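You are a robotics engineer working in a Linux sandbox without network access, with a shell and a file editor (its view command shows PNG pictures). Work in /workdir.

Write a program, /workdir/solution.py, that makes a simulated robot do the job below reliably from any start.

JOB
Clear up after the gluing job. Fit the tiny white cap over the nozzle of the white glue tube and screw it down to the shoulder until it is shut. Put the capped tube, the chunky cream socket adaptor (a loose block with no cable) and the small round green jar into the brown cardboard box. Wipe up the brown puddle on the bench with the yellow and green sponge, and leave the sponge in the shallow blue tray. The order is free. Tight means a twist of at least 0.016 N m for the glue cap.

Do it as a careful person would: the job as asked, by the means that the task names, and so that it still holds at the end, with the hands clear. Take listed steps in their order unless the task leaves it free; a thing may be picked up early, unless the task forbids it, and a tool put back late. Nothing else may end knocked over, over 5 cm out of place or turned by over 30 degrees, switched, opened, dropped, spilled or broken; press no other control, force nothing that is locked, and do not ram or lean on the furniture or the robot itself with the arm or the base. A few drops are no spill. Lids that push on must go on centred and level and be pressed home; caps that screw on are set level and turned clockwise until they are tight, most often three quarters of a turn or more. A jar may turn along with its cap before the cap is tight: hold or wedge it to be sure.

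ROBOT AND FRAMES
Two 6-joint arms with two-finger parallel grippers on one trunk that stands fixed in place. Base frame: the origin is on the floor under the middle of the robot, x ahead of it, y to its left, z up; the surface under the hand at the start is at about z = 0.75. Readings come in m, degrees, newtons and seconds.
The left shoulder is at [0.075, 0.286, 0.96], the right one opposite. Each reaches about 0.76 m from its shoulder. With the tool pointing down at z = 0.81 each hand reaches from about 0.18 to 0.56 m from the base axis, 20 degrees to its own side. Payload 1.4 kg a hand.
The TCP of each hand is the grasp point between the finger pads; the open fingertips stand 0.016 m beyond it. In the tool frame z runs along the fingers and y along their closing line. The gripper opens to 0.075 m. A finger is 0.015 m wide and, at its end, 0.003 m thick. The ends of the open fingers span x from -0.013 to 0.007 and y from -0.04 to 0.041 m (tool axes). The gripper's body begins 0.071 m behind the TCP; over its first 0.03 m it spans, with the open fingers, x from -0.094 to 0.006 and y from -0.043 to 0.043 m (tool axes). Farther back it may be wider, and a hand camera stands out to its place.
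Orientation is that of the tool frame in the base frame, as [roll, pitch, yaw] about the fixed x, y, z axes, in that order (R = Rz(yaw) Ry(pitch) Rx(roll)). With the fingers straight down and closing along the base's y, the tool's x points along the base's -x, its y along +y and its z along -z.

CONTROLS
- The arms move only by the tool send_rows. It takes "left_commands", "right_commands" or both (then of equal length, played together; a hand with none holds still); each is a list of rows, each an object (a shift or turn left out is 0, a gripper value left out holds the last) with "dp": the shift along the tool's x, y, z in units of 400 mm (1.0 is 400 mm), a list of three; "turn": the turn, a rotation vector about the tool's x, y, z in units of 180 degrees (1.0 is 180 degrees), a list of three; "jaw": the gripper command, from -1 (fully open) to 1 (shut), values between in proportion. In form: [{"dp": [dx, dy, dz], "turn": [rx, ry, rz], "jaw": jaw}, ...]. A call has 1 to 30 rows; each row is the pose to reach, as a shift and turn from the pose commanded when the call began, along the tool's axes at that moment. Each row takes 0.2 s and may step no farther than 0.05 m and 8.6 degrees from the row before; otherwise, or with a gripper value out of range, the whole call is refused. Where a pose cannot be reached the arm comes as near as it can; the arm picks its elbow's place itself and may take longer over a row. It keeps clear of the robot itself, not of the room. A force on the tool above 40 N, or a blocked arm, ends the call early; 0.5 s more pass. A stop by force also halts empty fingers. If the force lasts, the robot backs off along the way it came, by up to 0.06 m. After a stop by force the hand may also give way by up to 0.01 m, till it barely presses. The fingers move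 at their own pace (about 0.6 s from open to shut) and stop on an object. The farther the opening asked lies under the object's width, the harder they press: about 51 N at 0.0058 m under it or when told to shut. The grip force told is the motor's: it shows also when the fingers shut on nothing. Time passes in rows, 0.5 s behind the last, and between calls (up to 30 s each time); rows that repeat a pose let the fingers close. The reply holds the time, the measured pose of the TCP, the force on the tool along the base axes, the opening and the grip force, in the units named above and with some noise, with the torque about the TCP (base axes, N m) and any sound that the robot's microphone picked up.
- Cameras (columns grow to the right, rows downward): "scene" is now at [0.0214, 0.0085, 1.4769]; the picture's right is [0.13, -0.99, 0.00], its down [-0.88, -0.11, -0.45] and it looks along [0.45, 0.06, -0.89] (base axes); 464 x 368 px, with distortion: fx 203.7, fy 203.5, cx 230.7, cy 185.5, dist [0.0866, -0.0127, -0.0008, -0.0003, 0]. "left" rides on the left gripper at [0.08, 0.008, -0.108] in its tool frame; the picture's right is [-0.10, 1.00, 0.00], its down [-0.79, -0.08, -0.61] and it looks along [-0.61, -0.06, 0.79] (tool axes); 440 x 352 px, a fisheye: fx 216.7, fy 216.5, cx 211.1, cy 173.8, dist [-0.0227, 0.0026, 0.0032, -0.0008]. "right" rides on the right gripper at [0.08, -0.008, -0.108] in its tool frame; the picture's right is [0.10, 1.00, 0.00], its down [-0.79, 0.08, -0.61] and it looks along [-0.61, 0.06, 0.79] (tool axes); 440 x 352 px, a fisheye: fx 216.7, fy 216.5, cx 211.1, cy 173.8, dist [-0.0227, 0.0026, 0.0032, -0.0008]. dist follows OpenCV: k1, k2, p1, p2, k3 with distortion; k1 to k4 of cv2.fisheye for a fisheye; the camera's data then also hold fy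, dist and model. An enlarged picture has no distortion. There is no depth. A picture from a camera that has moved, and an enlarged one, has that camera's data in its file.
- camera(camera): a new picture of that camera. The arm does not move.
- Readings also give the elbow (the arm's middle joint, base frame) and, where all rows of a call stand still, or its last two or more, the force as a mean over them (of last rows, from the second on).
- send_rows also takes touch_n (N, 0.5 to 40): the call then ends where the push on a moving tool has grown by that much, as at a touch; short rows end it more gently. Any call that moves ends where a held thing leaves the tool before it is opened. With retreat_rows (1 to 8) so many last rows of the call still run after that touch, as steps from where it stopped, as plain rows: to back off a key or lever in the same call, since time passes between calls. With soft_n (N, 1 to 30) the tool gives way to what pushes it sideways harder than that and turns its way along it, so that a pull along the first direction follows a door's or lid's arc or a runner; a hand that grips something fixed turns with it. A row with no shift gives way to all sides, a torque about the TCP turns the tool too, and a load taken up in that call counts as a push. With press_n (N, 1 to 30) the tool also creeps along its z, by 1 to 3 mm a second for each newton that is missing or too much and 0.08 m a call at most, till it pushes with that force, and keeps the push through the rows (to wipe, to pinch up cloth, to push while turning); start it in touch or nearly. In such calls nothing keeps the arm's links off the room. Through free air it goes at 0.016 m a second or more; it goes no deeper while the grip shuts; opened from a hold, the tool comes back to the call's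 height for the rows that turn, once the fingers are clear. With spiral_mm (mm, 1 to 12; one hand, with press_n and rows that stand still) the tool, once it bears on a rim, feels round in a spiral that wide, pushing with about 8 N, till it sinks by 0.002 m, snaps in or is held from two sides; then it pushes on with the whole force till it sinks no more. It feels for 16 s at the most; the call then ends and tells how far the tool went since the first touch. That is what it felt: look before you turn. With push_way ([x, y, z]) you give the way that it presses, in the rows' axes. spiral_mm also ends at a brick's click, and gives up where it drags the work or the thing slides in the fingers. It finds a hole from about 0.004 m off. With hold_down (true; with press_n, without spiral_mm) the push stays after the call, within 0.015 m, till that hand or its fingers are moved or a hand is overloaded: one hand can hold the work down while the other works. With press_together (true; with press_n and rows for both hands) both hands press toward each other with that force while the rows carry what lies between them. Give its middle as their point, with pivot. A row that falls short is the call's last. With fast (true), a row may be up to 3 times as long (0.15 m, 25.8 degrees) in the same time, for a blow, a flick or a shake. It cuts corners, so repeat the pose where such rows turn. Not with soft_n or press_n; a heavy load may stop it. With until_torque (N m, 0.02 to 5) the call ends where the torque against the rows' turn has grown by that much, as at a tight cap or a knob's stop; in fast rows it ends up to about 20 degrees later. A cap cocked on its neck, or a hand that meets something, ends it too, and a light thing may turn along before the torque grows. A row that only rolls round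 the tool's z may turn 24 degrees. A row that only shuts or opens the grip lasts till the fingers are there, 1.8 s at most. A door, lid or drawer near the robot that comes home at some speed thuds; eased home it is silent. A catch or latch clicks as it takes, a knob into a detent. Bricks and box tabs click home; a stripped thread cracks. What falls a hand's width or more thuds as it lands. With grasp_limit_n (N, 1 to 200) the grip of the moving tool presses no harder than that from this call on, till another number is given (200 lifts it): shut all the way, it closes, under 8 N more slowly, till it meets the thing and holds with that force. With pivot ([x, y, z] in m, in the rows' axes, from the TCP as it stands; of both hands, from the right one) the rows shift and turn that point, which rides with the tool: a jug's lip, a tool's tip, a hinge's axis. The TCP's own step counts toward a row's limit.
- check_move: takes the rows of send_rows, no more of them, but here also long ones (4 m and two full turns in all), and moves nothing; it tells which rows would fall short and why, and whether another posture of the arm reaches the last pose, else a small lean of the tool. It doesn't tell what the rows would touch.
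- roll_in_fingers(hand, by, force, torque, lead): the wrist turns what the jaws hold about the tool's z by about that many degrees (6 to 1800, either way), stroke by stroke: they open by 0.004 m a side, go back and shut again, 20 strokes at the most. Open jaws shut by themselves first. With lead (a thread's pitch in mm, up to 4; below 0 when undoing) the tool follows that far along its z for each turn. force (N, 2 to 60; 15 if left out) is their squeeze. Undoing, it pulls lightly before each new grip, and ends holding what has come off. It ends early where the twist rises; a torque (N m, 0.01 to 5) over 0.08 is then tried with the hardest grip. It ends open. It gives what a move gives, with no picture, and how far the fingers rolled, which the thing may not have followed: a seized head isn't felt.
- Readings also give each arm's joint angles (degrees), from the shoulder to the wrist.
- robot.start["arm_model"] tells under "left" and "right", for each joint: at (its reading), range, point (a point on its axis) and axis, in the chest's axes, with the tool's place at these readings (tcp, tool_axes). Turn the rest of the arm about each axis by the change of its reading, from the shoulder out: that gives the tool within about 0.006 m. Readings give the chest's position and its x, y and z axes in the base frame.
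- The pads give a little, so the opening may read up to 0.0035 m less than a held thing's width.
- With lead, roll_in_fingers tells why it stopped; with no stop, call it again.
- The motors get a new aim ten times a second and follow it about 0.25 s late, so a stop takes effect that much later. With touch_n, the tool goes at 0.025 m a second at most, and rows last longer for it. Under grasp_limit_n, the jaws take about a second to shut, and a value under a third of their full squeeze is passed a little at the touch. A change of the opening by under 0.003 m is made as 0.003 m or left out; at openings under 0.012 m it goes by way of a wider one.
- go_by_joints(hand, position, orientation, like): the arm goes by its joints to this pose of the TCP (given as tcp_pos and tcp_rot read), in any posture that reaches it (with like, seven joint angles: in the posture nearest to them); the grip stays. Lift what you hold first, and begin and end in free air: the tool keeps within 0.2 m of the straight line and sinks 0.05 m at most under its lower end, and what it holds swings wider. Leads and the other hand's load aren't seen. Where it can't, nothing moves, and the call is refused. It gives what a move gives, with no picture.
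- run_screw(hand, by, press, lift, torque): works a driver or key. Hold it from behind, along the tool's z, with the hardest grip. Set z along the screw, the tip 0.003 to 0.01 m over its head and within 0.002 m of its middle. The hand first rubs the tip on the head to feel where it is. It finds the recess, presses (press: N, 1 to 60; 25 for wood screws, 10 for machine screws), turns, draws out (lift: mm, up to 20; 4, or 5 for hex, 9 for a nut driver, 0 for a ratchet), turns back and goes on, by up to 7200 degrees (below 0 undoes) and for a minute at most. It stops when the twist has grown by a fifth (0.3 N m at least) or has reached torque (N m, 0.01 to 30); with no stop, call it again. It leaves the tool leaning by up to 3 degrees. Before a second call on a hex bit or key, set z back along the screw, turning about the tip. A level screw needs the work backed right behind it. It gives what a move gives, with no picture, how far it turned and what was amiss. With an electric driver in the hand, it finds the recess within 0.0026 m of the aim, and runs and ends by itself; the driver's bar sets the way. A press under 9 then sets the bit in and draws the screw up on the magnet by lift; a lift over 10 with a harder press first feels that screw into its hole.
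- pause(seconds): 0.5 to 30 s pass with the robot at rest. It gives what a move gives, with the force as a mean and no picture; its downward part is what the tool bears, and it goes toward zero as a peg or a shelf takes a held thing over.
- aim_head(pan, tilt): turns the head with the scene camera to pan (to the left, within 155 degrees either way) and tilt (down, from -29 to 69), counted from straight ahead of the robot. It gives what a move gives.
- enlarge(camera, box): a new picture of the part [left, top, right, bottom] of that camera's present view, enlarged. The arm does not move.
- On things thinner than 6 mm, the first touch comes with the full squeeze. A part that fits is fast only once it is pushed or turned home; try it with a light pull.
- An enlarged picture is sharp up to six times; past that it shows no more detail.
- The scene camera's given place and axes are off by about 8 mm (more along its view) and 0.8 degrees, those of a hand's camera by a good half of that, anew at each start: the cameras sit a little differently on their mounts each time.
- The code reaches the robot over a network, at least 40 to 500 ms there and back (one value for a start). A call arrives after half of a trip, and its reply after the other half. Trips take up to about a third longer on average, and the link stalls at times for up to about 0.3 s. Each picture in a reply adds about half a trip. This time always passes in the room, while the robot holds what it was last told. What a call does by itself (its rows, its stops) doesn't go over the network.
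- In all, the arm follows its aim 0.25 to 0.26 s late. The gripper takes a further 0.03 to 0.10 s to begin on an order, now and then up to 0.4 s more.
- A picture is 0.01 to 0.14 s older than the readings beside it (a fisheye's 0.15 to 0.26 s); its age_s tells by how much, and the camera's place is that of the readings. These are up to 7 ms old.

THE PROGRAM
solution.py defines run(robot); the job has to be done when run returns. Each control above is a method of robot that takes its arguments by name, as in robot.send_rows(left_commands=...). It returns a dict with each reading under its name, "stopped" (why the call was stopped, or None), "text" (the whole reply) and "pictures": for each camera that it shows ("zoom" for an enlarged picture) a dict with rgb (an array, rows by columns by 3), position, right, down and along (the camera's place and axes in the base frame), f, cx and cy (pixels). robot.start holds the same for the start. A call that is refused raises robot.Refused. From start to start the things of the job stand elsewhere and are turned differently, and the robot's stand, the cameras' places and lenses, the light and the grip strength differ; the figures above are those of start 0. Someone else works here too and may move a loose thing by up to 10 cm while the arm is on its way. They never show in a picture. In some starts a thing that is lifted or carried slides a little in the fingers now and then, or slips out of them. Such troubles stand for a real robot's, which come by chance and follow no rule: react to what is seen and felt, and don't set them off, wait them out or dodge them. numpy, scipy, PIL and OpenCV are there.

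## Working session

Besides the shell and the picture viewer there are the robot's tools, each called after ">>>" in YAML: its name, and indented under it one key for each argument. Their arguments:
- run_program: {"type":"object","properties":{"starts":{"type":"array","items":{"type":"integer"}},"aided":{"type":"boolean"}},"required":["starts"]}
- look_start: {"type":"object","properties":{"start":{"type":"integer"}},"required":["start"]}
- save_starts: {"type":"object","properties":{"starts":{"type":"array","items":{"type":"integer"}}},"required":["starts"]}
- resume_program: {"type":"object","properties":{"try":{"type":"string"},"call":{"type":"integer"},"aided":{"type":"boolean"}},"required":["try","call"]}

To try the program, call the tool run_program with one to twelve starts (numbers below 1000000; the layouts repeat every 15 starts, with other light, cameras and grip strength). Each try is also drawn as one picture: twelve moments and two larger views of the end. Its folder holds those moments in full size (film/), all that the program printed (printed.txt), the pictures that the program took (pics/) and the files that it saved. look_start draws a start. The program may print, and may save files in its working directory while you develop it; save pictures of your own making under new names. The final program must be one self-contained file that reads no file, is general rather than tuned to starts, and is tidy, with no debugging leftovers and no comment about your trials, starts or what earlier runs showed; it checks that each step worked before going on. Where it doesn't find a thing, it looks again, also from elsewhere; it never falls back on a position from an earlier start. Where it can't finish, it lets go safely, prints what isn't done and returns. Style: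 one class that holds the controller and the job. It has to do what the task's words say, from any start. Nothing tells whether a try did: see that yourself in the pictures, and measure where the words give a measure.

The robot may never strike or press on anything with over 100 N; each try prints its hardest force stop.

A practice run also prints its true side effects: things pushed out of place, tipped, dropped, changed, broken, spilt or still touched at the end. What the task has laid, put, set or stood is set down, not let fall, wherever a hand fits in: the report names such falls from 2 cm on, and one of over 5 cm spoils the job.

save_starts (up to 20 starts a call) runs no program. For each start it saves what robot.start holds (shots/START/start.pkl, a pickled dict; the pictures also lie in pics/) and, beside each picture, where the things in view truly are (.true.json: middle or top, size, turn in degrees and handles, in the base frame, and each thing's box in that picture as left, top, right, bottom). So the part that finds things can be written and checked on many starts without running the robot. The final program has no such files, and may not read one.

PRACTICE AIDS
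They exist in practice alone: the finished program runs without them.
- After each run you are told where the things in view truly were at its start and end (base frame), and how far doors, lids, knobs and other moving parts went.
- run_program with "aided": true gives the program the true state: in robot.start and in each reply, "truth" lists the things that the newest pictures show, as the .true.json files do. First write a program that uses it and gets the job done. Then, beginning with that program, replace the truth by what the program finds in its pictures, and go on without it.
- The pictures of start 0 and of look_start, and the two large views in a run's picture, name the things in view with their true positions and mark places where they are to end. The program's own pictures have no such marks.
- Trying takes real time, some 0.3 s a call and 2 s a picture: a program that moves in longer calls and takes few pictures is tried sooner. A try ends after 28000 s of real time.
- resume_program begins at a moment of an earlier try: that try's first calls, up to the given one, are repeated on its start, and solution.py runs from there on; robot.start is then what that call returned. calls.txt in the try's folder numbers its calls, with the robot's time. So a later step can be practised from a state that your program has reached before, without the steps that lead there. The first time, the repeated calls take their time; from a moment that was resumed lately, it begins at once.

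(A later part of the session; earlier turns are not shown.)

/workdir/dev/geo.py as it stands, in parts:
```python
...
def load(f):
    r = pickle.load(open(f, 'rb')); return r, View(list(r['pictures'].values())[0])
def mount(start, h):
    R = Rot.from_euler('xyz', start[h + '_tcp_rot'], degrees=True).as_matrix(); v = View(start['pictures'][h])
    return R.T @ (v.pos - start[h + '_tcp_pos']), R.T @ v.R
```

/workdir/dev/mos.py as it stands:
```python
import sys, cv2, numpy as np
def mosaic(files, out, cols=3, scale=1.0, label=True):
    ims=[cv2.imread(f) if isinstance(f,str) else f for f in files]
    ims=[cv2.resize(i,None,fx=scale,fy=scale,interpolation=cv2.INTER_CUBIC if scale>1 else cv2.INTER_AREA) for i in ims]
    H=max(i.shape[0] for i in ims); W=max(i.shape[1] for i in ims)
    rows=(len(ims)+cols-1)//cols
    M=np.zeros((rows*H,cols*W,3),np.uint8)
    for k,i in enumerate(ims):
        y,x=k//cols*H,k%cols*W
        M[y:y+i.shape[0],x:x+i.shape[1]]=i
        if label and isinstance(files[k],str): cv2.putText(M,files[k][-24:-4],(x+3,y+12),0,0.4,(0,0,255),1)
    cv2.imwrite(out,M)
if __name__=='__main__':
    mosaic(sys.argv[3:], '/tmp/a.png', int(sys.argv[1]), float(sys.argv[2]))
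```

```bash
cd /workdir/dev; cat > p0_head.py <<'EOF'
"""Clears a repair bench after a gluing job: caps the glue tube, boxes three things and wipes up a puddle.

Poses are (position, rotation matrix) pairs. The head camera's top view of the bench defines the working frame.
The arms' own readings are some degrees off, so each hand is located in that frame by matching what its camera
sees of the bench against the top view.
"""
from types import SimpleNamespace

import cv2
import numpy as np
from scipy import ndimage, optimize
from scipy.spatial.transform import Rotation

HANDS = ('left', 'right')
BENCH = 0.75
AREA = (0.20, 0.72, -0.58, 0.56)
PIXEL = 0.0008
UP = np.array([0.0, 0.0, 1.0])
DOWN = np.diag([-1.0, 1.0, -1.0])
PARK = {'left': (np.array([0.22, 0.47, 1.0]), DOWN), 'right': (np.array([0.22, -0.50, 1.0]), DOWN)}
FULL_OPENING = 0.075
TIP = 0.016


def unit(v):
    v = np.asarray(v, float)
    return v / np.linalg.norm(v, axis=-1, keepdims=True)


def turn(axis, degrees):
    return cv2.Rodrigues(unit(axis) * np.radians(degrees))[0]


def rotvec(matrix):
    return Rotation.from_matrix(matrix).as_rotvec()


def heading(degrees):
    return np.array([np.cos(np.radians(degrees)), np.sin(np.radians(degrees)), 0.0])


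def frame(z, x):
    """The rotation with this z axis whose x axis lies nearest to x."""
    z = unit(z)
    x = unit(np.asarray(x, float) - z * np.dot(x, z))
    return np.array([x, np.cross(z, x), z]).T


def make_view(picture):
    axes = np.array([picture['right'], picture['down'], picture['along']]).T
    lens = np.array([[picture['f'], 0, picture['cx']], [0, picture.get('fy', picture['f']), picture['cy']], [0, 0, 1.0]])
    return SimpleNamespace(rgb=picture['rgb'], pos=np.array(picture['position'], float), lens=lens,
                           rot=Rotation.from_matrix(axes).as_matrix(), model=picture.get('model'),
                           dist=np.array(picture.get('dist', np.zeros(4)), float))


def placed(view, pos, rot):
    return SimpleNamespace(**{**vars(view), 'pos': pos, 'rot': rot})


def project(view, points):
    points = np.asarray(points, float)
    local = (points.reshape(-1, 3) - view.pos) @ view.rot
    k = view.dist
    if view.model == 'fisheye':
        r = np.hypot(local[:, 0], local[:, 1]) + 1e-12
        t = np.arctan2(r, local[:, 2])
        xy = local[:, :2] * (t * np.polyval([k[3], k[2], k[1], k[0], 1], t * t) / r)[:, None]
    else:
        xy = local[:, :2] / np.maximum(local[:, 2:], 1e-6)
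        if view.model:
            r2 = np.minimum((xy ** 2).sum(1), 4)
            xy = xy * np.polyval([k[1], k[0], 1], r2)[:, None]
    return (xy * np.diag(view.lens)[:2] + view.lens[:2, 2]).reshape(points.shape[:-1] + (2,))


def rays(view, pixels):
    pixels = np.asarray(pixels, float)
    undistort = cv2.fisheye.undistortPoints if view.model == 'fisheye' else cv2.undistortPoints
    flat = undistort(np.ascontiguousarray(pixels.reshape(-1, 1, 2)), view.lens, view.dist).reshape(-1, 2)
    return unit(np.c_[flat, np.ones(len(flat))] @ view.rot.T).reshape(pixels.shape[:-1] + (3,))


def on_plane(view, pixels, height):
    ray = rays(view, pixels)
    return view.pos + ray * (height - view.pos[2]) / ray[..., 2:]


def plan_points(pixels, area=AREA, pixel=PIXEL, height=BENCH):
    pixels = np.asarray(pixels, float)
    return np.stack([area[1] - pixels[..., 1] * pixel, area[3] - pixels[..., 0] * pixel,
                     np.full(pixels.shape[:-1], height)], -1)


def plan_pixels(points, area=AREA, pixel=PIXEL):
    points = np.asarray(points, float)
    return np.stack([area[3] - points[..., 1], area[1] - points[..., 0]], -1) / pixel


def top_view(view, area=AREA, pixel=PIXEL, height=BENCH):
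    """The picture laid onto a level plane, and the mask of the part that it covers."""
    rows, cols = round((area[1] - area[0]) / pixel), round((area[3] - area[2]) / pixel)
    grid = np.stack(np.meshgrid(np.arange(cols), np.arange(rows)), -1)
    uv = project(view, plan_points(grid, area, pixel, height)).astype(np.float32)
    seen = (uv > 1).all(-1) & (uv < np.array(view.rgb.shape[1::-1]) - 2).all(-1)
    uv[~seen] = -9
    return cv2.remap(view.rgb, uv[..., 0], uv[..., 1], cv2.INTER_CUBIC), seen


def gray(rgb):
    return cv2.cvtColor(rgb, cv2.COLOR_RGB2GRAY)

EOF
cat > p1_core.py <<'EOF'

class Job:
    def __init__(self, robot):
        self.robot = robot
        self.state = dict(robot.start)
        self.command = {hand: self.reading(hand) for hand in HANDS}
        self.jaw = {hand: -1.0 for hand in HANDS}
        self.offset = {hand: (np.zeros(3), np.eye(3)) for hand in HANDS}
        self.arm = {hand: self.arm_model(hand) for hand in HANDS}
        self.mount = {}
        for hand in HANDS:
            view, (pos, rot) = make_view(robot.start['pictures'][hand]), self.reading(hand)
            self.mount[hand] = (rot.T @ (view.pos - pos), rot.T @ view.rot)
        self.sift = cv2.SIFT_create(contrastThreshold=0.01)

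    # ---- arms

    def call(self, control, **arguments):
        reply = getattr(self.robot, control)(**arguments)
        self.state.update(reply)
        return reply

    def reading(self, hand):
        rot = Rotation.from_euler('xyz', self.state[hand + '_tcp_rot'], degrees=True).as_matrix()
        return np.array(self.state[hand + '_tcp_pos'], float), rot

    def pose(self, hand):
        """Where the tool is in the working frame."""
        (pos, rot), (shift, twist) = self.reading(hand), self.offset[hand]
        return pos + shift, rot @ twist

    def as_read(self, hand, pos, rot):
        shift, twist = self.offset[hand]
        return np.asarray(pos, float) - shift, rot @ twist.T

    def width(self, hand):
        return self.state[hand + '_width']

    def joints(self, hand):
        return np.radians(np.delete(self.state[hand + '_joint angles'], 2))

    def arm_model(self, hand):
        model, chest = self.state['arm_model'][hand], np.array(self.state['chest position'])
        at, limits, points, axes = (np.delete(np.array(model[key]), 2, 0) for key in ('at', 'range', 'point', 'axis'))
        limits[2, 0] = 30.0
        return SimpleNamespace(at=np.radians(at), limits=np.radians(limits), points=points + chest, axes=unit(axes),
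                               pos=model['tcp'] + chest,
                               rot=Rotation.from_matrix(np.array(model['tool_axes']).T).as_matrix())

    def forward(self, hand, angles):
        arm, rot, shift, points, axes = self.arm[hand], np.eye(3), np.zeros(3), [], []
        for point, axis, angle in zip(arm.points, arm.axes, angles - arm.at):
            points.append(rot @ point + shift)
            axes.append(rot @ axis)
            step = cv2.Rodrigues(axis * angle)[0]
            shift, rot = shift + rot @ (point - step @ point), rot @ step
        return rot @ arm.pos + shift, rot @ arm.rot, np.array(points), np.array(axes)

    def inverse(self, hand, pos, rot, seed=None):
        """Joint angles that give this reading, or None."""
        arm = self.arm[hand]
        angles = arm.at if seed is None else seed
        for _ in range(40):
            at, axes_now, points, axes = self.forward(hand, angles)
            error = np.r_[pos - at, 0.2 * cv2.Rodrigues(rot @ axes_now.T)[0].ravel()]
            if np.linalg.norm(error) < 2e-5:
                return angles
            jacobian = np.vstack([np.cross(axes, at - points).T, 0.2 * axes.T])
            step = np.linalg.solve(jacobian.T @ jacobian + 1e-5 * np.eye(6), jacobian.T @ error)
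            angles = np.clip(angles + step * min(1, 0.5 / np.abs(step).max()), *arm.limits.T)
        return None

    def margin(self, hand, pos, rot):
        """Degrees that the nearest joint has left at this pose; negative when it is out of reach."""
        angles = self.inverse(hand, *self.as_read(hand, pos, rot))
        return -1.0 if angles is None else np.degrees(np.abs(self.arm[hand].limits - angles[:, None]).min())

    def play(self, paths, **options):
        """Sends each hand along its list of (position, rotation, jaw), given as readings. Returns why it stopped."""
        length = max(map(len, paths.values()))
        for first in range(0, length, 30):
            rows = {}
            for hand, path in paths.items():
                origin, axes = self.command[hand]
                part = (path + path[-1:] * length)[first:min(first + 30, length)]
                rows[hand + '_commands'] = [dict(dp=(axes.T @ (pos - origin) / 0.4).tolist(), jaw=float(jaw),
                                                 turn=(rotvec(axes.T @ rot) / np.pi).tolist()) for pos, rot, jaw in part]
                self.command[hand], self.jaw[hand] = part[-1][:2], part[-1][2]
            stopped = self.call('send_rows', **rows, **options)['stopped']
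            for hand in paths:
                (pos, rot), (aim, axes) = self.reading(hand), self.command[hand]
                if stopped or np.linalg.norm(pos - aim) > 0.02 or np.linalg.norm(rotvec(rot.T @ axes)) > 0.06:
                    self.command[hand] = pos, rot
            if stopped:
                return stopped
        return None

    def line(self, hand, poses, step=0.04, opening=None):
        """Rows through these working-frame poses, in straight lines."""
        jaw = self.jaw[hand] if opening is None else 1 - 2 * np.clip(opening / FULL_OPENING, 0, 1)
        path, (origin, axes) = [], self.command[hand]
        for pose in poses:
            pos, rot = self.as_read(hand, *pose)
            spin = rotvec(rot @ axes.T)
            count = int(max(np.linalg.norm(pos - origin) / step, np.degrees(np.linalg.norm(spin)) / 8)) + 1
            for part in np.arange(1, count + 1) / count:
                path.append((origin + (pos - origin) * part, cv2.Rodrigues(spin * part)[0] @ axes, jaw))
            origin, axes = pos, rot
        return path

    def move(self, hand, *poses, step=0.04, opening=None, **options):
        return self.play({hand: self.line(hand, poses, step, opening)}, **options)

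    def grip(self, hand, opening, force=None):
        options = {} if force is None else {'grasp_limit_n': force}
        row = (*self.command[hand], 1 - 2 * np.clip(opening / FULL_OPENING, 0, 1))
        self.play({hand: [row] * 3}, **options)
        return self.width(hand)

    def park(self, *hands):
        self.play({hand: self.line(hand, [PARK[hand]]) for hand in hands})

    # ---- cameras

    def zoom(self, camera, box):
        return make_view(self.call('enlarge', camera=camera, box=[int(round(v)) for v in box])['pictures']['zoom'])

    def head_zoom(self, points):
        """An enlarged head picture that holds these points."""
        uv = project(self.head, points)
        middle, half = (uv.min(0) + uv.max(0)) / 2, max(np.ptp(uv, axis=0).max() / 2, 38)
        size = np.array(self.head.rgb.shape[1::-1])
        return self.zoom('scene', np.r_[np.maximum(middle - half, 0), np.minimum(middle + half, size)])

    def survey(self):
        """Makes the top view of the bench."""
        self.call('aim_head', pan=0, tilt=58)
        self.head = make_view(self.call('camera', camera='scene')['pictures']['scene'])
        self.tiles, self.plan = [], None
        edges = np.linspace(AREA[2], AREA[3], 4)
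        for index in (0, 2, 1):
            view = self.head_zoom([(x, y, BENCH) for x in (AREA[0] + 0.04, AREA[1]) for y in edges[index:index + 2]])
            image, seen = top_view(view)
            self.plan = image if self.plan is None else np.where(seen[..., None], image, self.plan)
            self.tiles.append(view)
        keys, self.descriptors = self.sift.detectAndCompute(gray(self.plan), None)
        self.landmarks = plan_points([key.pt for key in keys])

    def hand_view(self, hand, target=None, half=110):
        """An enlarged picture of a hand's camera round a point, placed in the working frame."""
        whole = placed(make_view(self.robot.start['pictures'][hand]), *self.camera_pose(hand))
        size = np.array(whole.rgb.shape[1::-1])
        middle = np.clip(whole.lens[:2, 2] - (0, 60) if target is None else project(whole, target), half, size - half)
        return placed(self.zoom(hand, np.r_[middle - half, middle + half]), *self.camera_pose(hand))

    def camera_pose(self, hand):
        (pos, rot), (place, axes) = self.pose(hand), self.mount[hand]
        return pos + rot @ place, rot @ axes

    def register(self, hand, view):
        """Corrects the hand's pose, and the view's with it, by the bench marks that the view shows."""
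        image, seen = top_view(view)
        if seen.sum() < 5000:
            return False
        keys, descriptors = self.sift.detectAndCompute(gray(image), cv2.erode(np.uint8(seen), np.ones((7, 7))))
        if len(keys) < 20:
            return False
        points = plan_points([key.pt for key in keys])
        near = np.flatnonzero(((self.landmarks > points.min(0) - 0.04) & (self.landmarks < points.max(0) + 0.04)).all(1))
        pairs = cv2.BFMatcher().knnMatch(descriptors, self.descriptors[near], k=2)
        pairs = np.array([(p[0].queryIdx, near[p[0].trainIdx]) for p in pairs
                          if len(p) == 2 and p[0].distance < 0.85 * p[1].distance]).reshape(-1, 2).astype(int)
        points, marks = points[pairs[:, 0]], self.landmarks[pairs[:, 1]]
        close = np.linalg.norm(points - marks, axis=1) < 0.06
        if close.sum() < 20:
            return False
        points, marks = points[close], marks[close]
        agree = cv2.findHomography(points[:, :2], marks[:, :2], cv2.RANSAC, 0.0009)[1].ravel() > 0
        if agree.sum() < 20:
            return False
        local, marks = (points[agree] - view.pos) @ view.rot, marks[agree]

        def misfit(change):
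            ray = local @ (cv2.Rodrigues(change[3:])[0] @ view.rot).T
            pos = view.pos + change[:3]
            hit = pos + ray * (BENCH - pos[2]) / ray[:, 2:]
            return np.r_[(hit - marks)[:, :2].ravel() / 0.0004, change[:3] / 0.01, change[3:] / 0.05]

        change = optimize.least_squares(misfit, np.zeros(6), loss='soft_l1', x_scale=0.01).x
        if np.linalg.norm(change[:3]) > 0.04 or np.linalg.norm(change[3:]) > 0.2:
            return False
        view.pos, view.rot = view.pos + change[:3], cv2.Rodrigues(change[3:])[0] @ view.rot
        (place, axes), (pos, rot) = self.mount[hand], self.reading(hand)
        tool = view.rot @ axes.T
        self.offset[hand] = (view.pos - tool @ place - pos, rot.T @ tool)
        self.matched = int(agree.sum())
        return True
EOF
cat > dev.py <<'EOF'

import pickle, time
np.set_printoptions(suppress=True, precision=4, linewidth=200)
def mm(v): return np.round(np.asarray(v) * 1000, 1)
class Dev(Job):
    count = 0
    verbose = True
    def __init__(self, robot):
        self.truth = {}
        self.note(robot.start)
        super().__init__(robot)
    def note(self, reply):
        for t in reply.get('truth') or []:
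            if 'centre' in t: self.truth[t['name']] = t
    def call(self, control, **a):
        r = super().call(control, **a)
        self.count += 1
        self.note(r)
        if control not in ('enlarge', 'camera', 'aim_head') and self.verbose:
            hands = [h for h in HANDS if h + '_commands' in a or a.get('hand') == h]
            for h in hands:
                p, R = self.reading(h)
                print('#%d %.0fs %s %s' % (self.count, r['clock'], control, h[0]), 'at', mm(self.pose(h)[0]), 'err', mm(p - self.command[h][0]), 'F', r[h + '_ft_force'], 'w', r[h + '_width'], r[h + '_gripper_force'], r['stopped'] or '', {k: v for k, v in a.items() if 'commands' not in k} or '')
            extra = [l for l in r['text'].split('\n') if not l.startswith(('left_', 'right_', 'left joints', 'right joints', 'chest', 'head', 'clock'))]
            if extra: print('    TEXT', extra)
        return r
    def register(self, hand, view):
        ok = super().register(hand, view)
        print('  reg', hand, ok and self.matched, mm(self.offset[hand][0]), np.degrees(rotvec(self.offset[hand][1])).round(2))
        return ok
    def keep(self, tag, **data):
        pickle.dump(dict(data, truth=dict(self.truth), pose={h: self.pose(h) for h in HANDS}, mount=dict(self.mount), state={k: v for k, v in self.state.items() if k not in ('pictures', 'text')}), open('k%03d_%s.pkl' % (self.count, tag), 'wb'))
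    def tr(self, *names):
        for n in names:
            t = self.truth.get(n)
            if t: print('  truth', n, t['centre'], 'yaw', t.get('yaw'), 'tilt', t.get('tilt'), t.get('foot_top_z'))
EOF
cat > e3.py <<'EOF'
def run(robot):
    j = Dev(robot)
    j.park('left', 'right'); j.survey()
    j.keep('survey', tiles=j.tiles, head=j.head, plan=j.plan)
    c = np.array(j.truth['cream socket adaptor']['centre'])
    for h, p, R in (('right', c + [-0.07, -0.10, 0.09], DOWN), ):
        j.move(h, (p + [0, 0, 0.05], R), (p, R))
        v = j.hand_view(h); j.register(h, v); j.keep('r', view=v)
        v = j.hand_view(h, j.pose(h)[0], 75); j.keep('rf', view=v)
    cap = np.array(j.truth['glue cap']['centre'])
    R = turn([0, 1, 0], -8) @ DOWN
    j.move('right', (cap + [-0.005, 0, 0.06], R))
    v = j.hand_view('right'); j.register('right', v); j.keep('r', view=v)
    v = j.hand_view('right', cap, 37); j.keep('rcap', view=v)
    j.grip('right', 0.02)
    v = j.hand_view('right', j.pose('right')[0] + R[:, 2] * 0.005, 37); j.keep('rf', view=v)
    j.park('right')
    tube = np.array(j.truth['screen glue tube']['centre'])
    R = frame([0.1, -0.7, -0.75], [0, -1, 0])
    p = tube - R[:, 2] * 0.08
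    j.move('left', (np.array([0.38, 0.25, 0.95]), R), (p, R))
    v = j.hand_view('left'); j.register('left', v); j.keep('l', view=v)
    v = j.hand_view('left', j.pose('left')[0], 75); j.keep('lf', view=v)
    v = j.hand_view('left', tube, 55); j.keep('ltube', view=v)
    j.move('left', (np.array([0.38, 0.25, 0.95]), R)); j.park('left')
EOF
cat > mk.sh <<'EOF'
#!/bin/bash
cd /workdir/dev; cat p[0-8]_*.py dev.py "$@" > ../solution.py; python3 -m py_compile ../solution.py
EOF
chmod +x mk.sh; ./mk.sh e3.py
```

```text
(no output)
```

>>> run_program:
  starts: [0]
  aided: true

```text
start 0: the program ran to its end; ended at 28 s after 21 calls; force stops 0; side effects: sponge was laid on the spill, not wiped over it; picture: runs/005_start0/film.png
truly, at the start (base frame, m): screen glue tube middle [0.5, -0.058, 0.796], turned 89.0 degrees; box for repaired phones middle [0.429, 0.378, 0.78], turned 37.0 degrees; cream socket adaptor middle [0.5, -0.064, 0.769], turned 90.0 degrees; flux jar middle [0.52, 0.07, 0.762], turned 90.0 degrees; sponge middle [0.402, -0.338, 0.766]; parts tray top [0.52, -0.29, 0.751], turned 88.0 degrees; green flux lid middle [0.52, 0.07, 0.771], turned 90.0 degrees; parts tray middle [0.52, -0.29, 0.759], turned 90.0 degrees; yellow screwdriver middle [0.613, -0.178, 0.756], turned 87.0 degrees; hot air heat knob middle [0.569, -0.402, 0.808], turned to -0.0 degrees (shut -120.0, open 120.0); hot air station flex middle [0.613, -0.032, 0.757]; red screwdriver middle [0.636, -0.188, 0.756], turned 98.0 degrees; hot air station plug middle [0.61, 0.2, 0.783], turned 90.0 degrees; hot air switch middle [0.574, -0.445, 0.807], turned to 12.0 degrees (shut 12.0, open -12.0)
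truly, at the end (base frame, m): screen glue tube middle [0.5, -0.058, 0.796], turned 89.0 degrees; box for repaired phones middle [0.429, 0.378, 0.78], turned 37.0 degrees; cream socket adaptor middle [0.5, -0.064, 0.769], turned 90.0 degrees; flux jar middle [0.52, 0.07, 0.762], turned 90.0 degrees; sponge middle [0.402, -0.338, 0.766]; parts tray top [0.52, -0.29, 0.751], turned 88.0 degrees; black phone charger middle [0.61, 0.394, 0.792], turned 90.0 degrees; charging hub plug middle [0.61, 0.297, 0.783], turned 90.0 degrees; soldering station plug middle [0.61, 0.491, 0.783], turned 90.0 degrees; hot air station plug middle [0.61, 0.2, 0.783], turned 90.0 degrees; hot air heat knob middle [0.569, -0.402, 0.808], turned to -0.0 degrees (shut -120.0, open 120.0); green flux lid middle [0.52, 0.07, 0.771], turned 90.0 degrees; parts tray middle [0.52, -0.29, 0.759], turned 90.0 degrees
truly, parts that move: hot air heat knob turns from -120 (shut) to 120 (open) degrees: -0 at the start, -0 to -0 on the way, -0 at the end; hot air switch turns from 12 (shut) to -12 (open) degrees: 12 at the start, 12 to 12 on the way, 12 at the end
#1 3s send_rows l at [218.1 467.3 999.9] err [-1.9 -2.7 -0.1] F [-3.2, -2.6, -2.4] w 0.075 0.1  
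#1 3s send_rows r at [ 218.2 -498.4  997.4] err [-1.8  1.6 -2.6] F [-1.3, 2.0, -0.8] w 0.075 0.0  
#7 9s send_rows r at [ 431.3 -164.6  865.4] err [ 1.3 -0.6  6.4] F [0.9, 0.5, 1.5] w 0.075 0.1  
  reg right 443 [ 0.9 -3.8 -4.1] [ 2.32  0.98 -3.29]
#10 11s send_rows r at [ 489.8 -170.7  823.3] err [-5.2 -0.7  3.3] F [-9.5, -2.5, 0.9] w 0.075 0.1  
  reg right 260 [ 0.3 -2.3 -4.1] [ 2.16  1.12 -3.48]
#13 14s send_rows r at [ 490.6 -169.6  823.1] err [-3.8 -1.1  3.1] F [-3.7, -1.0, -0.1] w 0.0198 0.1  
#15 17s send_rows r at [ 219.2 -497.7 1000.7] err [-0.8  2.3  0.7] F [-4.5, 4.4, -4.6] w 0.0198 0.1  
#16 22s send_rows l at [489.   -3.1 859.7] err [-3.2  0.6  5.5] F [-7.0, 2.5, 0.8] w 0.075 0.1  
  reg left 851 [ 3.5  3.5 -9.3] [-3.13 -1.15 -1.87]
#20 26s send_rows l at [376.3 249.8 945.5] err [-3.7 -0.2 -4.5] F [-1.4, -2.2, -1.9] w 0.075 0.1  
#21 28s send_rows l at [296.1 366.7 971.2] err [  76.1 -103.3  -28.8] F [-0.8, -0.4, -2.3] w 0.075 0.0  
    TEXT ['left hand out of reach, approached as far as the arm can: row 7 (row 7: joint 4 at its end (1 is at the shoulder); short by 0.012 m and 4.0 degrees)']
```

```bash
cd /workdir/runs/005_start0/pics; python3 /workdir/dev/mos.py 4 1.0 $(ls *zoom.png); python3 - <<'EOF'
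import json,glob
for f in sorted(glob.glob('*zoom.json')):
    d=json.load(open(f)); print(f,d['f'],d['cx'],d['cy'],d['along'])
EOF
```

```text
004_zoom.json 596.6 -65.4 158.2 [0.5313, 0.0006, -0.8472]
005_zoom.json 610.4 520.4 158.9 [0.5313, 0.0006, -0.8472]
006_zoom.json 715.4 222.2 155.5 [0.5313, 0.0006, -0.8472]
008_zoom.json 289.7 220.1 352.0 [0.6177, 0.0698, -0.7833]
010_zoom.json 577.8 220.2 232.1 [0.6175, 0.0697, -0.7835]
012_zoom.json 289.7 220.1 352.0 [0.7261, 0.0637, -0.6847]
013_zoom.json 1195.8 232.6 488.6 [0.7263, 0.0637, -0.6845]
015_zoom.json 1253.9 220.6 273.3 [0.7276, 0.0608, -0.6833]
019_zoom.json 289.7 220.1 352.0 [0.1947, -0.0998, -0.9757]
020_zoom.json 578.7 220.2 228.8 [0.1952, -0.0998, -0.9757]
022_zoom.json 746.1 241.2 459.8 [0.1952, -0.0998, -0.9756]
```

View /tmp/a.png

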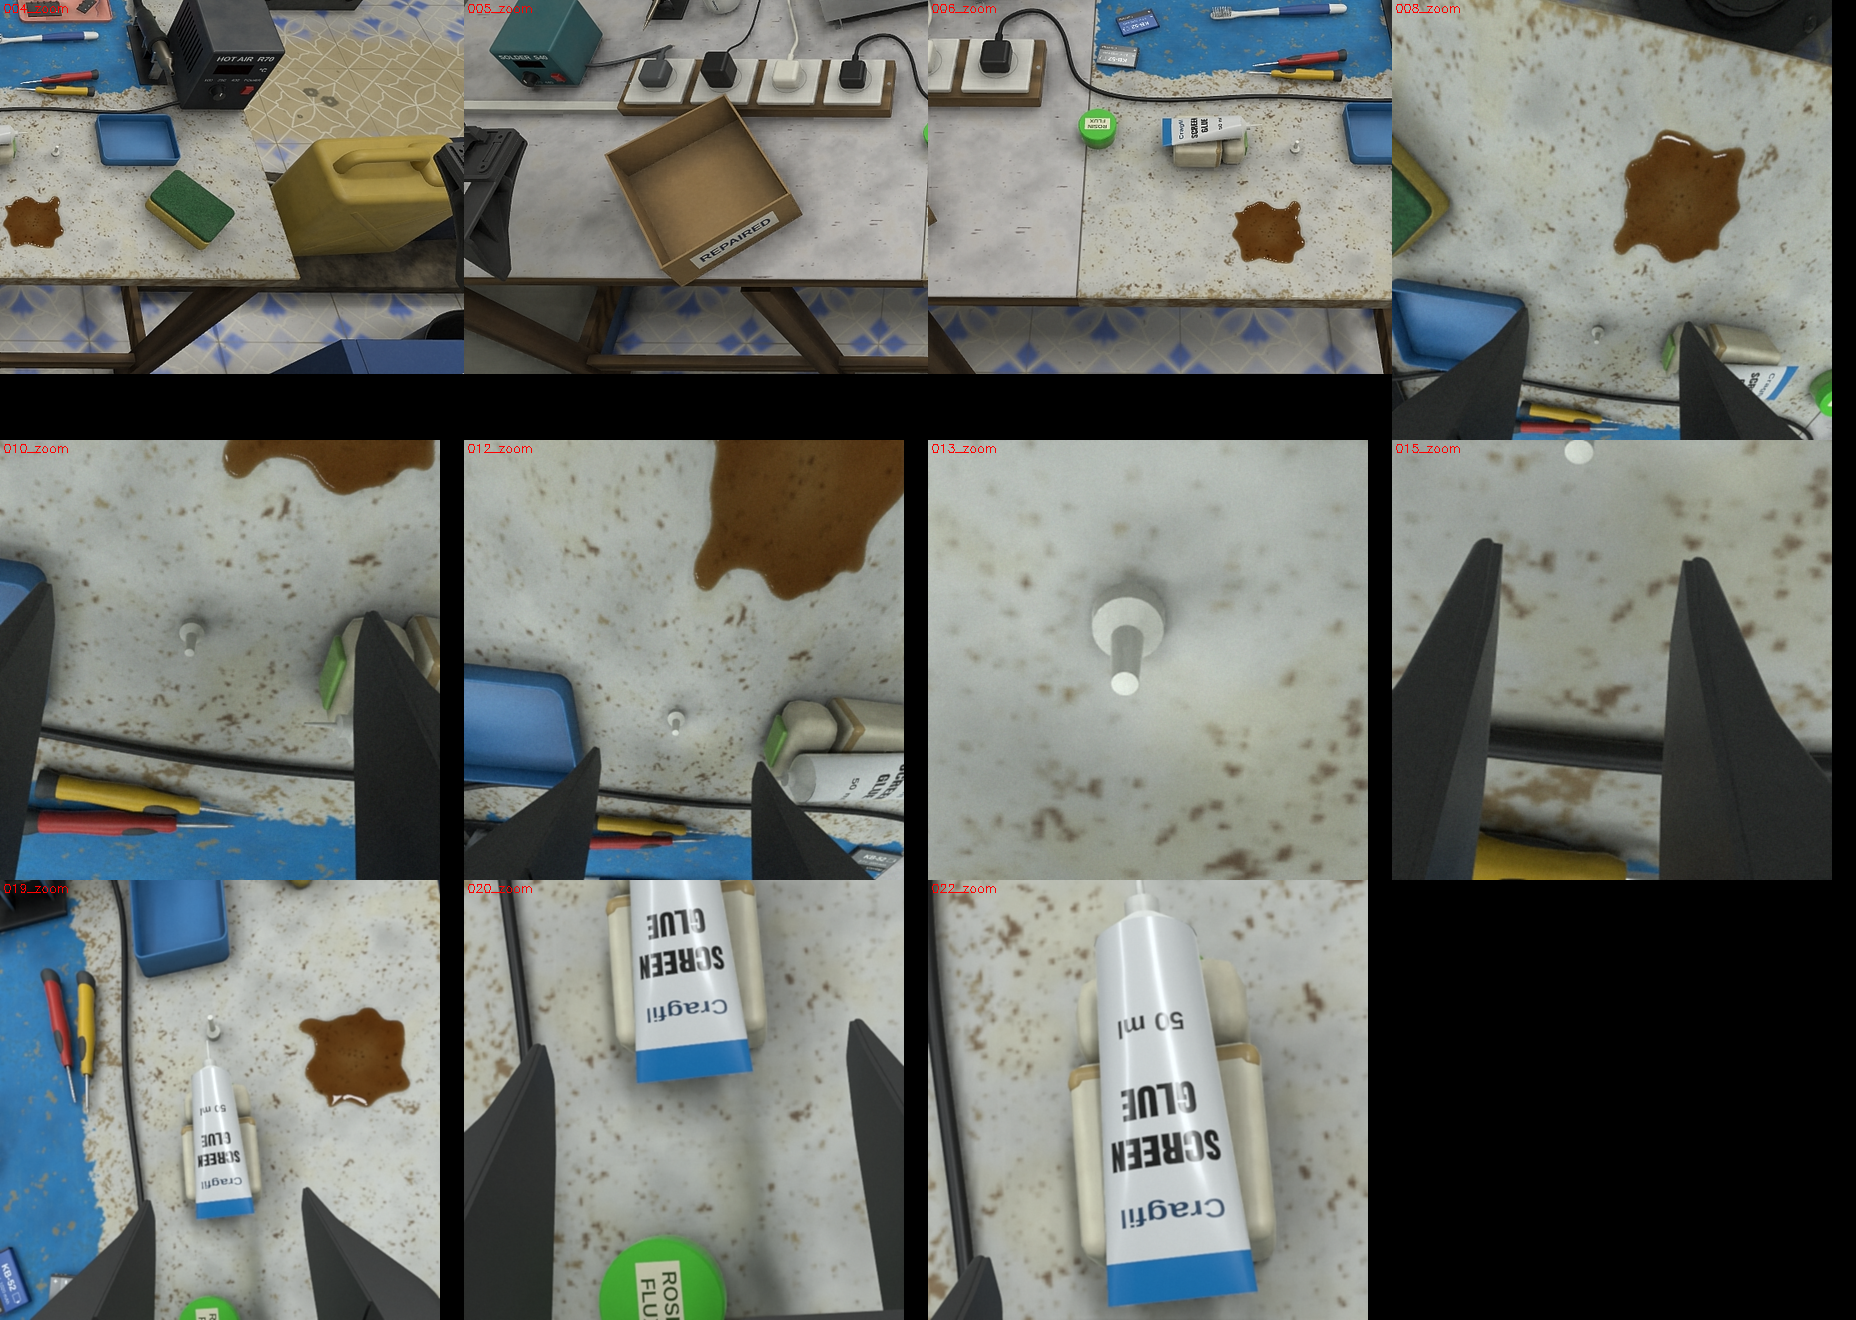

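```bash
cd /workdir/dev; cat > lib.py <<'EOF'
import glob, pickle, sys, os
src = ''.join(open(f).read() for f in sorted(glob.glob('/workdir/dev/p[0-8]_*.py')))
exec(compile(src, 'lib_src', 'exec'), globals())
np.set_printoptions(suppress=True, precision=4, linewidth=200)
from mos import mosaic
def mm(v): return np.round(np.asarray(v) * 1000, 1)
def ld(f): return pickle.load(open(glob.glob(f)[0] if '*' in f else f, 'rb'))
def offline(start=0):
    return Job(SimpleNamespace(start=ld('/workdir/shots/%d/start.pkl' % start)))
def show(ims, cols=3, scale=1.0): mosaic([np.ascontiguousarray(i[..., ::-1]) if i.ndim == 3 else cv2.cvtColor(i, cv2.COLOR_GRAY2BGR) for i in ims], '/tmp/a.png', cols, scale)
EOF
python3 - <<'EOF'
from lib import *
D='/workdir/runs/005_start0/'
ims=[]
for f,h in (('k009_rf','right'),('k014_rf','right'),('k018_lf','left')):
    d=ld(D+f+'.pkl'); v=placed(d['view'],*d['mount'][h]); w=d['state'][h+'_width']
    print(f,w,d['mount'][h][0])
    for s in (-1,1):
        c=project(v,[0,s*w/2,0.016]); sc=1600/v.lens[0,0]*2.2
        M=np.array([[sc,0,200-sc*c[0]],[0,sc,160-sc*c[1]]]); im=cv2.warpAffine(v.rgb,M,(400,500),flags=cv2.INTER_CUBIC)
        im=np.uint8(255*(im/255)**0.6)
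        for x in (-0.005,0,0.005):
            for z in (0.016,0.008,0):
                q=M@np.r_[project(v,[x,s*w/2,z]),1]; cv2.circle(im,tuple(int(a) for a in q),2,(255,0,0) if x==0 else (0,0,255),-1)
        ims.append(im)
show(ims,6,0.8)
EOF
```

```text
k009_rf 0.075 [ 0.0795 -0.0078 -0.1075]
k014_rf 0.0198 [ 0.0795 -0.0078 -0.1075]
k018_lf 0.075 [ 0.0798  0.0074 -0.1067]
```

View /tmp/a.png

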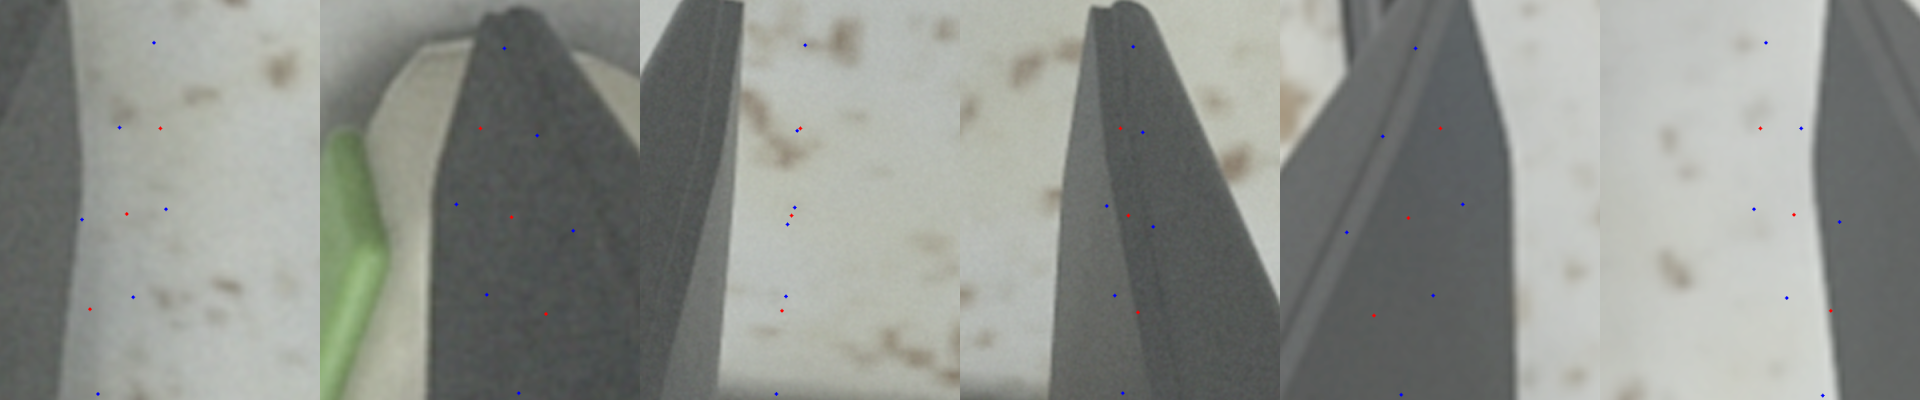

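```bash
cd /workdir/dev; python3 - <<'EOF'
from lib import *
D='/workdir/runs/005_start0/'
ims=[]
for f,h in (('k009_rf','right'),('k014_rf','right'),('k018_lf','left')):
    d=ld(D+f+'.pkl'); v=placed(d['view'],*d['mount'][h]); w=d['state'][h+'_width']
    for s in (-1,1):
        c=project(v,[0,s*w/2,0.016]); sc=1600/v.lens[0,0]*1.5
        c=np.round(c)
        M=np.array([[sc,0,160-sc*c[0]],[0,sc,160-sc*c[1]]]); im=cv2.warpAffine(v.rgb,M,(320,640),flags=cv2.INTER_CUBIC)
        im=np.uint8(255*(im/255)**0.6)
        ims.append(im)
        g=cv2.GaussianBlur(gray(im),(0,0),1.2)
        m=np.uint8(g<140); m=cv2.morphologyEx(m,cv2.MORPH_OPEN,np.ones((3,3)))
        n,l=cv2.connectedComponents(m); k=np.bincount(l[l>0]).argmax()
        ct=max(cv2.findContours(np.uint8(l==k),cv2.RETR_EXTERNAL,cv2.CHAIN_APPROX_NONE)[0],key=len)
        ap=cv2.approxPolyDP(ct,1.6,True)[:,0]
        for a in ap: cv2.circle(im,tuple(int(x) for x in a),2,(255,0,0),-1)
        uv=(ap-M[:,2])/sc; r=rays(v,uv)
        P=v.pos+r*((0.016-v.pos[2])/r[:,2:])
        print(f,s,[(tuple(int(x) for x in a),tuple(float(x) for x in mm(p[:2]))) for a,p in zip(ap,P) if 2<a[0]<317 and 2<a[1]<500])
show(ims,6,1.0)
EOF
```

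```text
k009_rf -1 [((86, 488), (-26.4, -44.1)), ((89, 471), (-24.9, -43.8)), ((94, 463), (-24.1, -43.4)), ((92, 452), (-23.2, -43.4)), ((99, 444), (-22.5, -42.9)), ((97, 438), (-22.0, -43.0)), ((100, 430), (-21.3, -42.8)), ((97, 424), (-20.8, -42.9)), ((98, 408), (-19.5, -42.8)), ((95, 405), (-19.2, -42.9)), ((99, 401), (-18.9, -42.6)), ((98, 394), (-18.3, -42.7)), ((104, 390), (-18.0, -42.3)), ((101, 379), (-17.1, -42.4)), ((91, 372), (-16.6, -43.0)), ((95, 366), (-16.1, -42.7)), ((99, 365), (-15.9, -42.4)), ((93, 347), (-14.5, -42.7)), ((100, 345), (-14.3, -42.2)), ((100, 341), (-14.0, -42.2)), ((94, 332), (-13.3, -42.5)), ((88, 333), (-13.5, -42.9)), ((85, 328), (-13.1, -43.1)), ((89, 312), (-11.8, -42.7)), ((90, 281), (-9.4, -42.5)), ((93, 276), (-9.0, -42.3)), ((92, 262), (-7.9, -42.3)), ((97, 218), (-4.6, -41.7)), ((95, 131), (1.6, -41.3)), ((92, 122), (2.2, -41.5)), ((85, 51), (7.0, -41.5)), ((81, 44), (7.5, -41.7)), ((66, 37), (7.8, -42.5)), ((65, 21), (8.9, -42.5)), ((61, 15), (9.3, -42.7)), ((63, 6), (9.9, -42.5))]
k009_rf 1 [((312, 35), (9.8, 44.3)), ((314, 49), (8.8, 44.7)), ((311, 52), (8.6, 44.6)), ((311, 59), (8.1, 44.7)), ((295, 49), (8.7, 43.6)), ((286, 52), (8.4, 43.1)), ((271, 50), (8.5, 42.2)), ((268, 47), (8.7, 41.9)), ((270, 36), (9.4, 41.8)), ((266, 33), (9.6, 41.5)), ((257, 33), (9.6, 41.0)), ((250, 37), (9.3, 40.7)), ((242, 48), (8.5, 40.4)), ((234, 46), (8.6, 39.9)), ((229, 51), (8.2, 39.7)), ((215, 48), (8.3, 38.8)), ((212, 52), (8.0, 38.7)), ((206, 54), (7.8, 38.4)), ((196, 52), (7.9, 37.7)), ((181, 54), (7.7, 36.9)), ((169, 50), (7.9, 36.1)), ((159, 58), (7.3, 35.6)), ((153, 55), (7.5, 35.2)), ((138, 55), (7.4, 34.3)), ((131, 64), (6.7, 34.1)), ((107, 74), (5.9, 32.8)), ((97, 74), (5.8, 32.2)), ((83, 78), (5.5, 31.4)), ((64, 90), (4.5, 30.5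)), ((33, 124), (1.9, 29.1)), ((26, 126), (1.7, 28.7)), ((21, 133), (1.2, 28.5)), ((20, 140), (0.7, 28.6)), ((5, 158), (-0.7, 27.9)), ((4, 163), (-1.1, 28.0)), ((4, 272), (-9.4, 29.7)), ((8, 289), (-10.7, 30.3)), ((15, 296), (-11.3, 30.9)), ((18, 291), (-10.8, 31.0)), ((8, 282), (-10.2, 30.2)), ((11, 271), (-9.3, 30.2)), ((17, 271), (-9.3, 30.6)), ((22, 264), (-8.7, 30.8)), ((32, 266), (-8.8, 31.4)), ((35, 263), (-8.5, 31.6)), ((35, 257), (-8.0, 31.5)), ((29, 252), (-7.7, 31.0)), ((25, 253), (-7.8, 30.8)), ((26, 260), (-8.3, 30.9)), ((23, 262), (-8.5, 30.8)), ((13, 257), (-8.2, 30.1)), ((19, 251), (-7.7, 30.3)), ((19, 247), (-7.4, 30.3)), ((10, 240), (-6.9, 29.6)), ((9, 234), (-6.4, 29.4)), ((15, 222), (-5.5, 29.6)), ((16, 211), (-4.6, 29.5)), ((20, 206), (-4.2, 29.7)), ((29, 206), (-4.2, 30.2)), ((36, 212), (-4.6, 30.8)), ((36, 219), (-5.1, 30.9)), ((40, 223), (-5.4, 31.2)), ((40, 235), (-6.3, 31.4)), ((48, 252), (-7.6, 32.2)), ((49, 263), (-8.4, 32.5)), ((63, 261), (-8.2, 33.3)), ((73, 267), (-8.6, 34.1)), ((77, 274), (-9.1, 34.4)), ((62, 321), (-13.0, 34.3)), ((58, 326), (-13.4, 34.2)), ((57, 334), (-14.1, 34.3)), ((52, 340), (-14.6, 34.1)), ((52, 346), (-15.1, 34.2)), ((54, 346), (-15.1, 34.3)), ((62, 333), (-13.9, 34.6)), ((65, 318), (-12.7, 34.5)), ((81, 280), (-9.6, 34.8)), ((86, 244), (-6.7, 34.5)), ((81, 241), (-6.5, 34.1)), ((77, 234), (-6.0, 33.7)), ((74, 198), (-3.3, 32.9)), ((69, 190), (-2.7, 32.4)), ((71, 176), (-1.7, 32.3)), ((66, 170), (-1.2, 31.9)), ((68, 155), (-0.1, 31.8)), ((84, 123), (2.3, 32.2)), ((99, 107), (3.5, 32.9)), ((103, 105), (3.7, 33.1)), ((102, 113), (3.1, 33.1)), ((106, 113), (3.1, 33.4)), ((117, 105), (3.8, 33.9)), ((137, 106), (3.8, 35.2)), ((140, 103), (4.0, 35.3)), ((144, 104), (4.0, 35.5)), ((116, 214), (-4.2, 35.8)), ((115, 337), (-13.9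, 38.1)), ((111, 444), (-23.0, 40.0)), ((107, 482), (-26.5, 40.6)), ((301, 186), (-1.0, 46.8)), ((248, 107), (4.4, 41.9)), ((241, 101), (4.8, 41.4)), ((243, 97), (5.1, 41.4)), ((248, 98), (5.0, 41.7)), ((265, 109), (4.4, 43.0)), ((274, 110), (4.3, 43.5)), ((297, 122), (3.6, 45.2)), ((302, 127), (3.3, 45.6)), ((303, 143), (2.2, 46.0)), ((310, 149), (1.8, 46.6)), ((309, 157), (1.2, 46.7)), ((311, 160), (1.0, 46.9)), ((308, 169), (0.3, 46.9)), ((313, 172), (0.1, 47.2)), ((314, 182), (-0.6, 47.5))]
k014_rf -1 [((74, 42), (7.7, -15.4)), ((65, 47), (7.3, -15.9)), ((57, 56), (6.7, -16.4)), ((22, 122), (1.9, -18.3)), ((81, 465), (-24.6, -13.8)), ((86, 460), (-24.1, -13.5)), ((231, 478), (-24.8, -3.8)), ((255, 479), (-24.7, -2.1)), ((292, 486), (-25.1, 0.4)), ((307, 405), (-18.0, 0.7)), ((270, 397), (-17.6, -1.7)), ((249, 398), (-17.8, -3.1)), ((220, 395), (-17.8, -5.0)), ((210, 391), (-17.5, -5.7)), ((120, 385), (-17.6, -11.6)), ((91, 379), (-17.3, -13.5)), ((90, 360), (-15.7, -13.6)), ((103, 213), (-4.2, -13.2)), ((106, 150), (0.4, -13.2)), ((110, 134), (1.6, -13.0)), ((108, 104), (3.7, -13.2)), ((112, 54), (7.1, -13.2)), ((96, 50), (7.3, -14.1)), ((89, 42), (7.8, -14.5))]
k014_rf 1 [((136, 57), (7.1, 7.5)), ((126, 94), (4.5, 7.2)), ((126, 114), (3.1, 7.4)), ((112, 205), (-3.6, 7.4)), ((107, 216), (-4.4, 7.2)), ((109, 222), (-4.9, 7.4)), ((109, 249), (-6.9, 7.6)), ((103, 341), (-14.2, 8.2)), ((98, 381), (-17.5, 8.3)), ((95, 385), (-17.9, 8.1)), ((81, 386), (-18.1, 7.2)), ((74, 382), (-17.8, 6.7)), ((43, 383), (-18.1, 4.7)), ((12, 378), (-17.8, 2.6)), ((91, 466), (-24.9, 8.7)), ((94, 469), (-25.1, 8.9)), ((304, 329), (-12.0, 21.0)), ((252, 213), (-3.3, 16.2)), ((251, 203), (-2.6, 16.0)), ((261, 196), (-2.0, 16.5)), ((263, 185), (-1.2, 16.5)), ((252, 187), (-1.4, 15.8)), ((247, 193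), (-1.9, 15.6)), ((242, 188), (-1.5, 15.2)), ((184, 61), (7.1, 10.4)), ((168, 51), (7.7, 9.3)), ((159, 51), (7.7, 8.8)), ((148, 58), (7.1, 8.2))]
k018_lf -1 [((82, 114), (3.8, -41.5)), ((20, 204), (-2.4, -47.1)), ((228, 455), (-24.2, -39.0)), ((221, 184), (-2.1, -34.3)), ((217, 162), (-0.5, -34.1)), ((183, 42), (8.2, -34.1)), ((178, 39), (8.4, -34.4)), ((167, 39), (8.5, -35.0)), ((158, 32), (9.0, -35.4)), ((137, 34), (9.0, -36.7)), ((135, 32), (9.2, -36.8))]
k018_lf 1 [((247, 31), (8.3, 41.9)), ((234, 40), (7.8, 41.2)), ((224, 41), (7.8, 40.6)), ((220, 46), (7.5, 40.4)), ((207, 173), (-1.2, 40.3)), ((208, 220), (-4.6, 40.6)), ((227, 368), (-16.2, 42.7)), ((231, 423), (-20.7, 43.3)), ((268, 35), (8.0, 43.1)), ((259, 31), (8.3, 42.6))]
```

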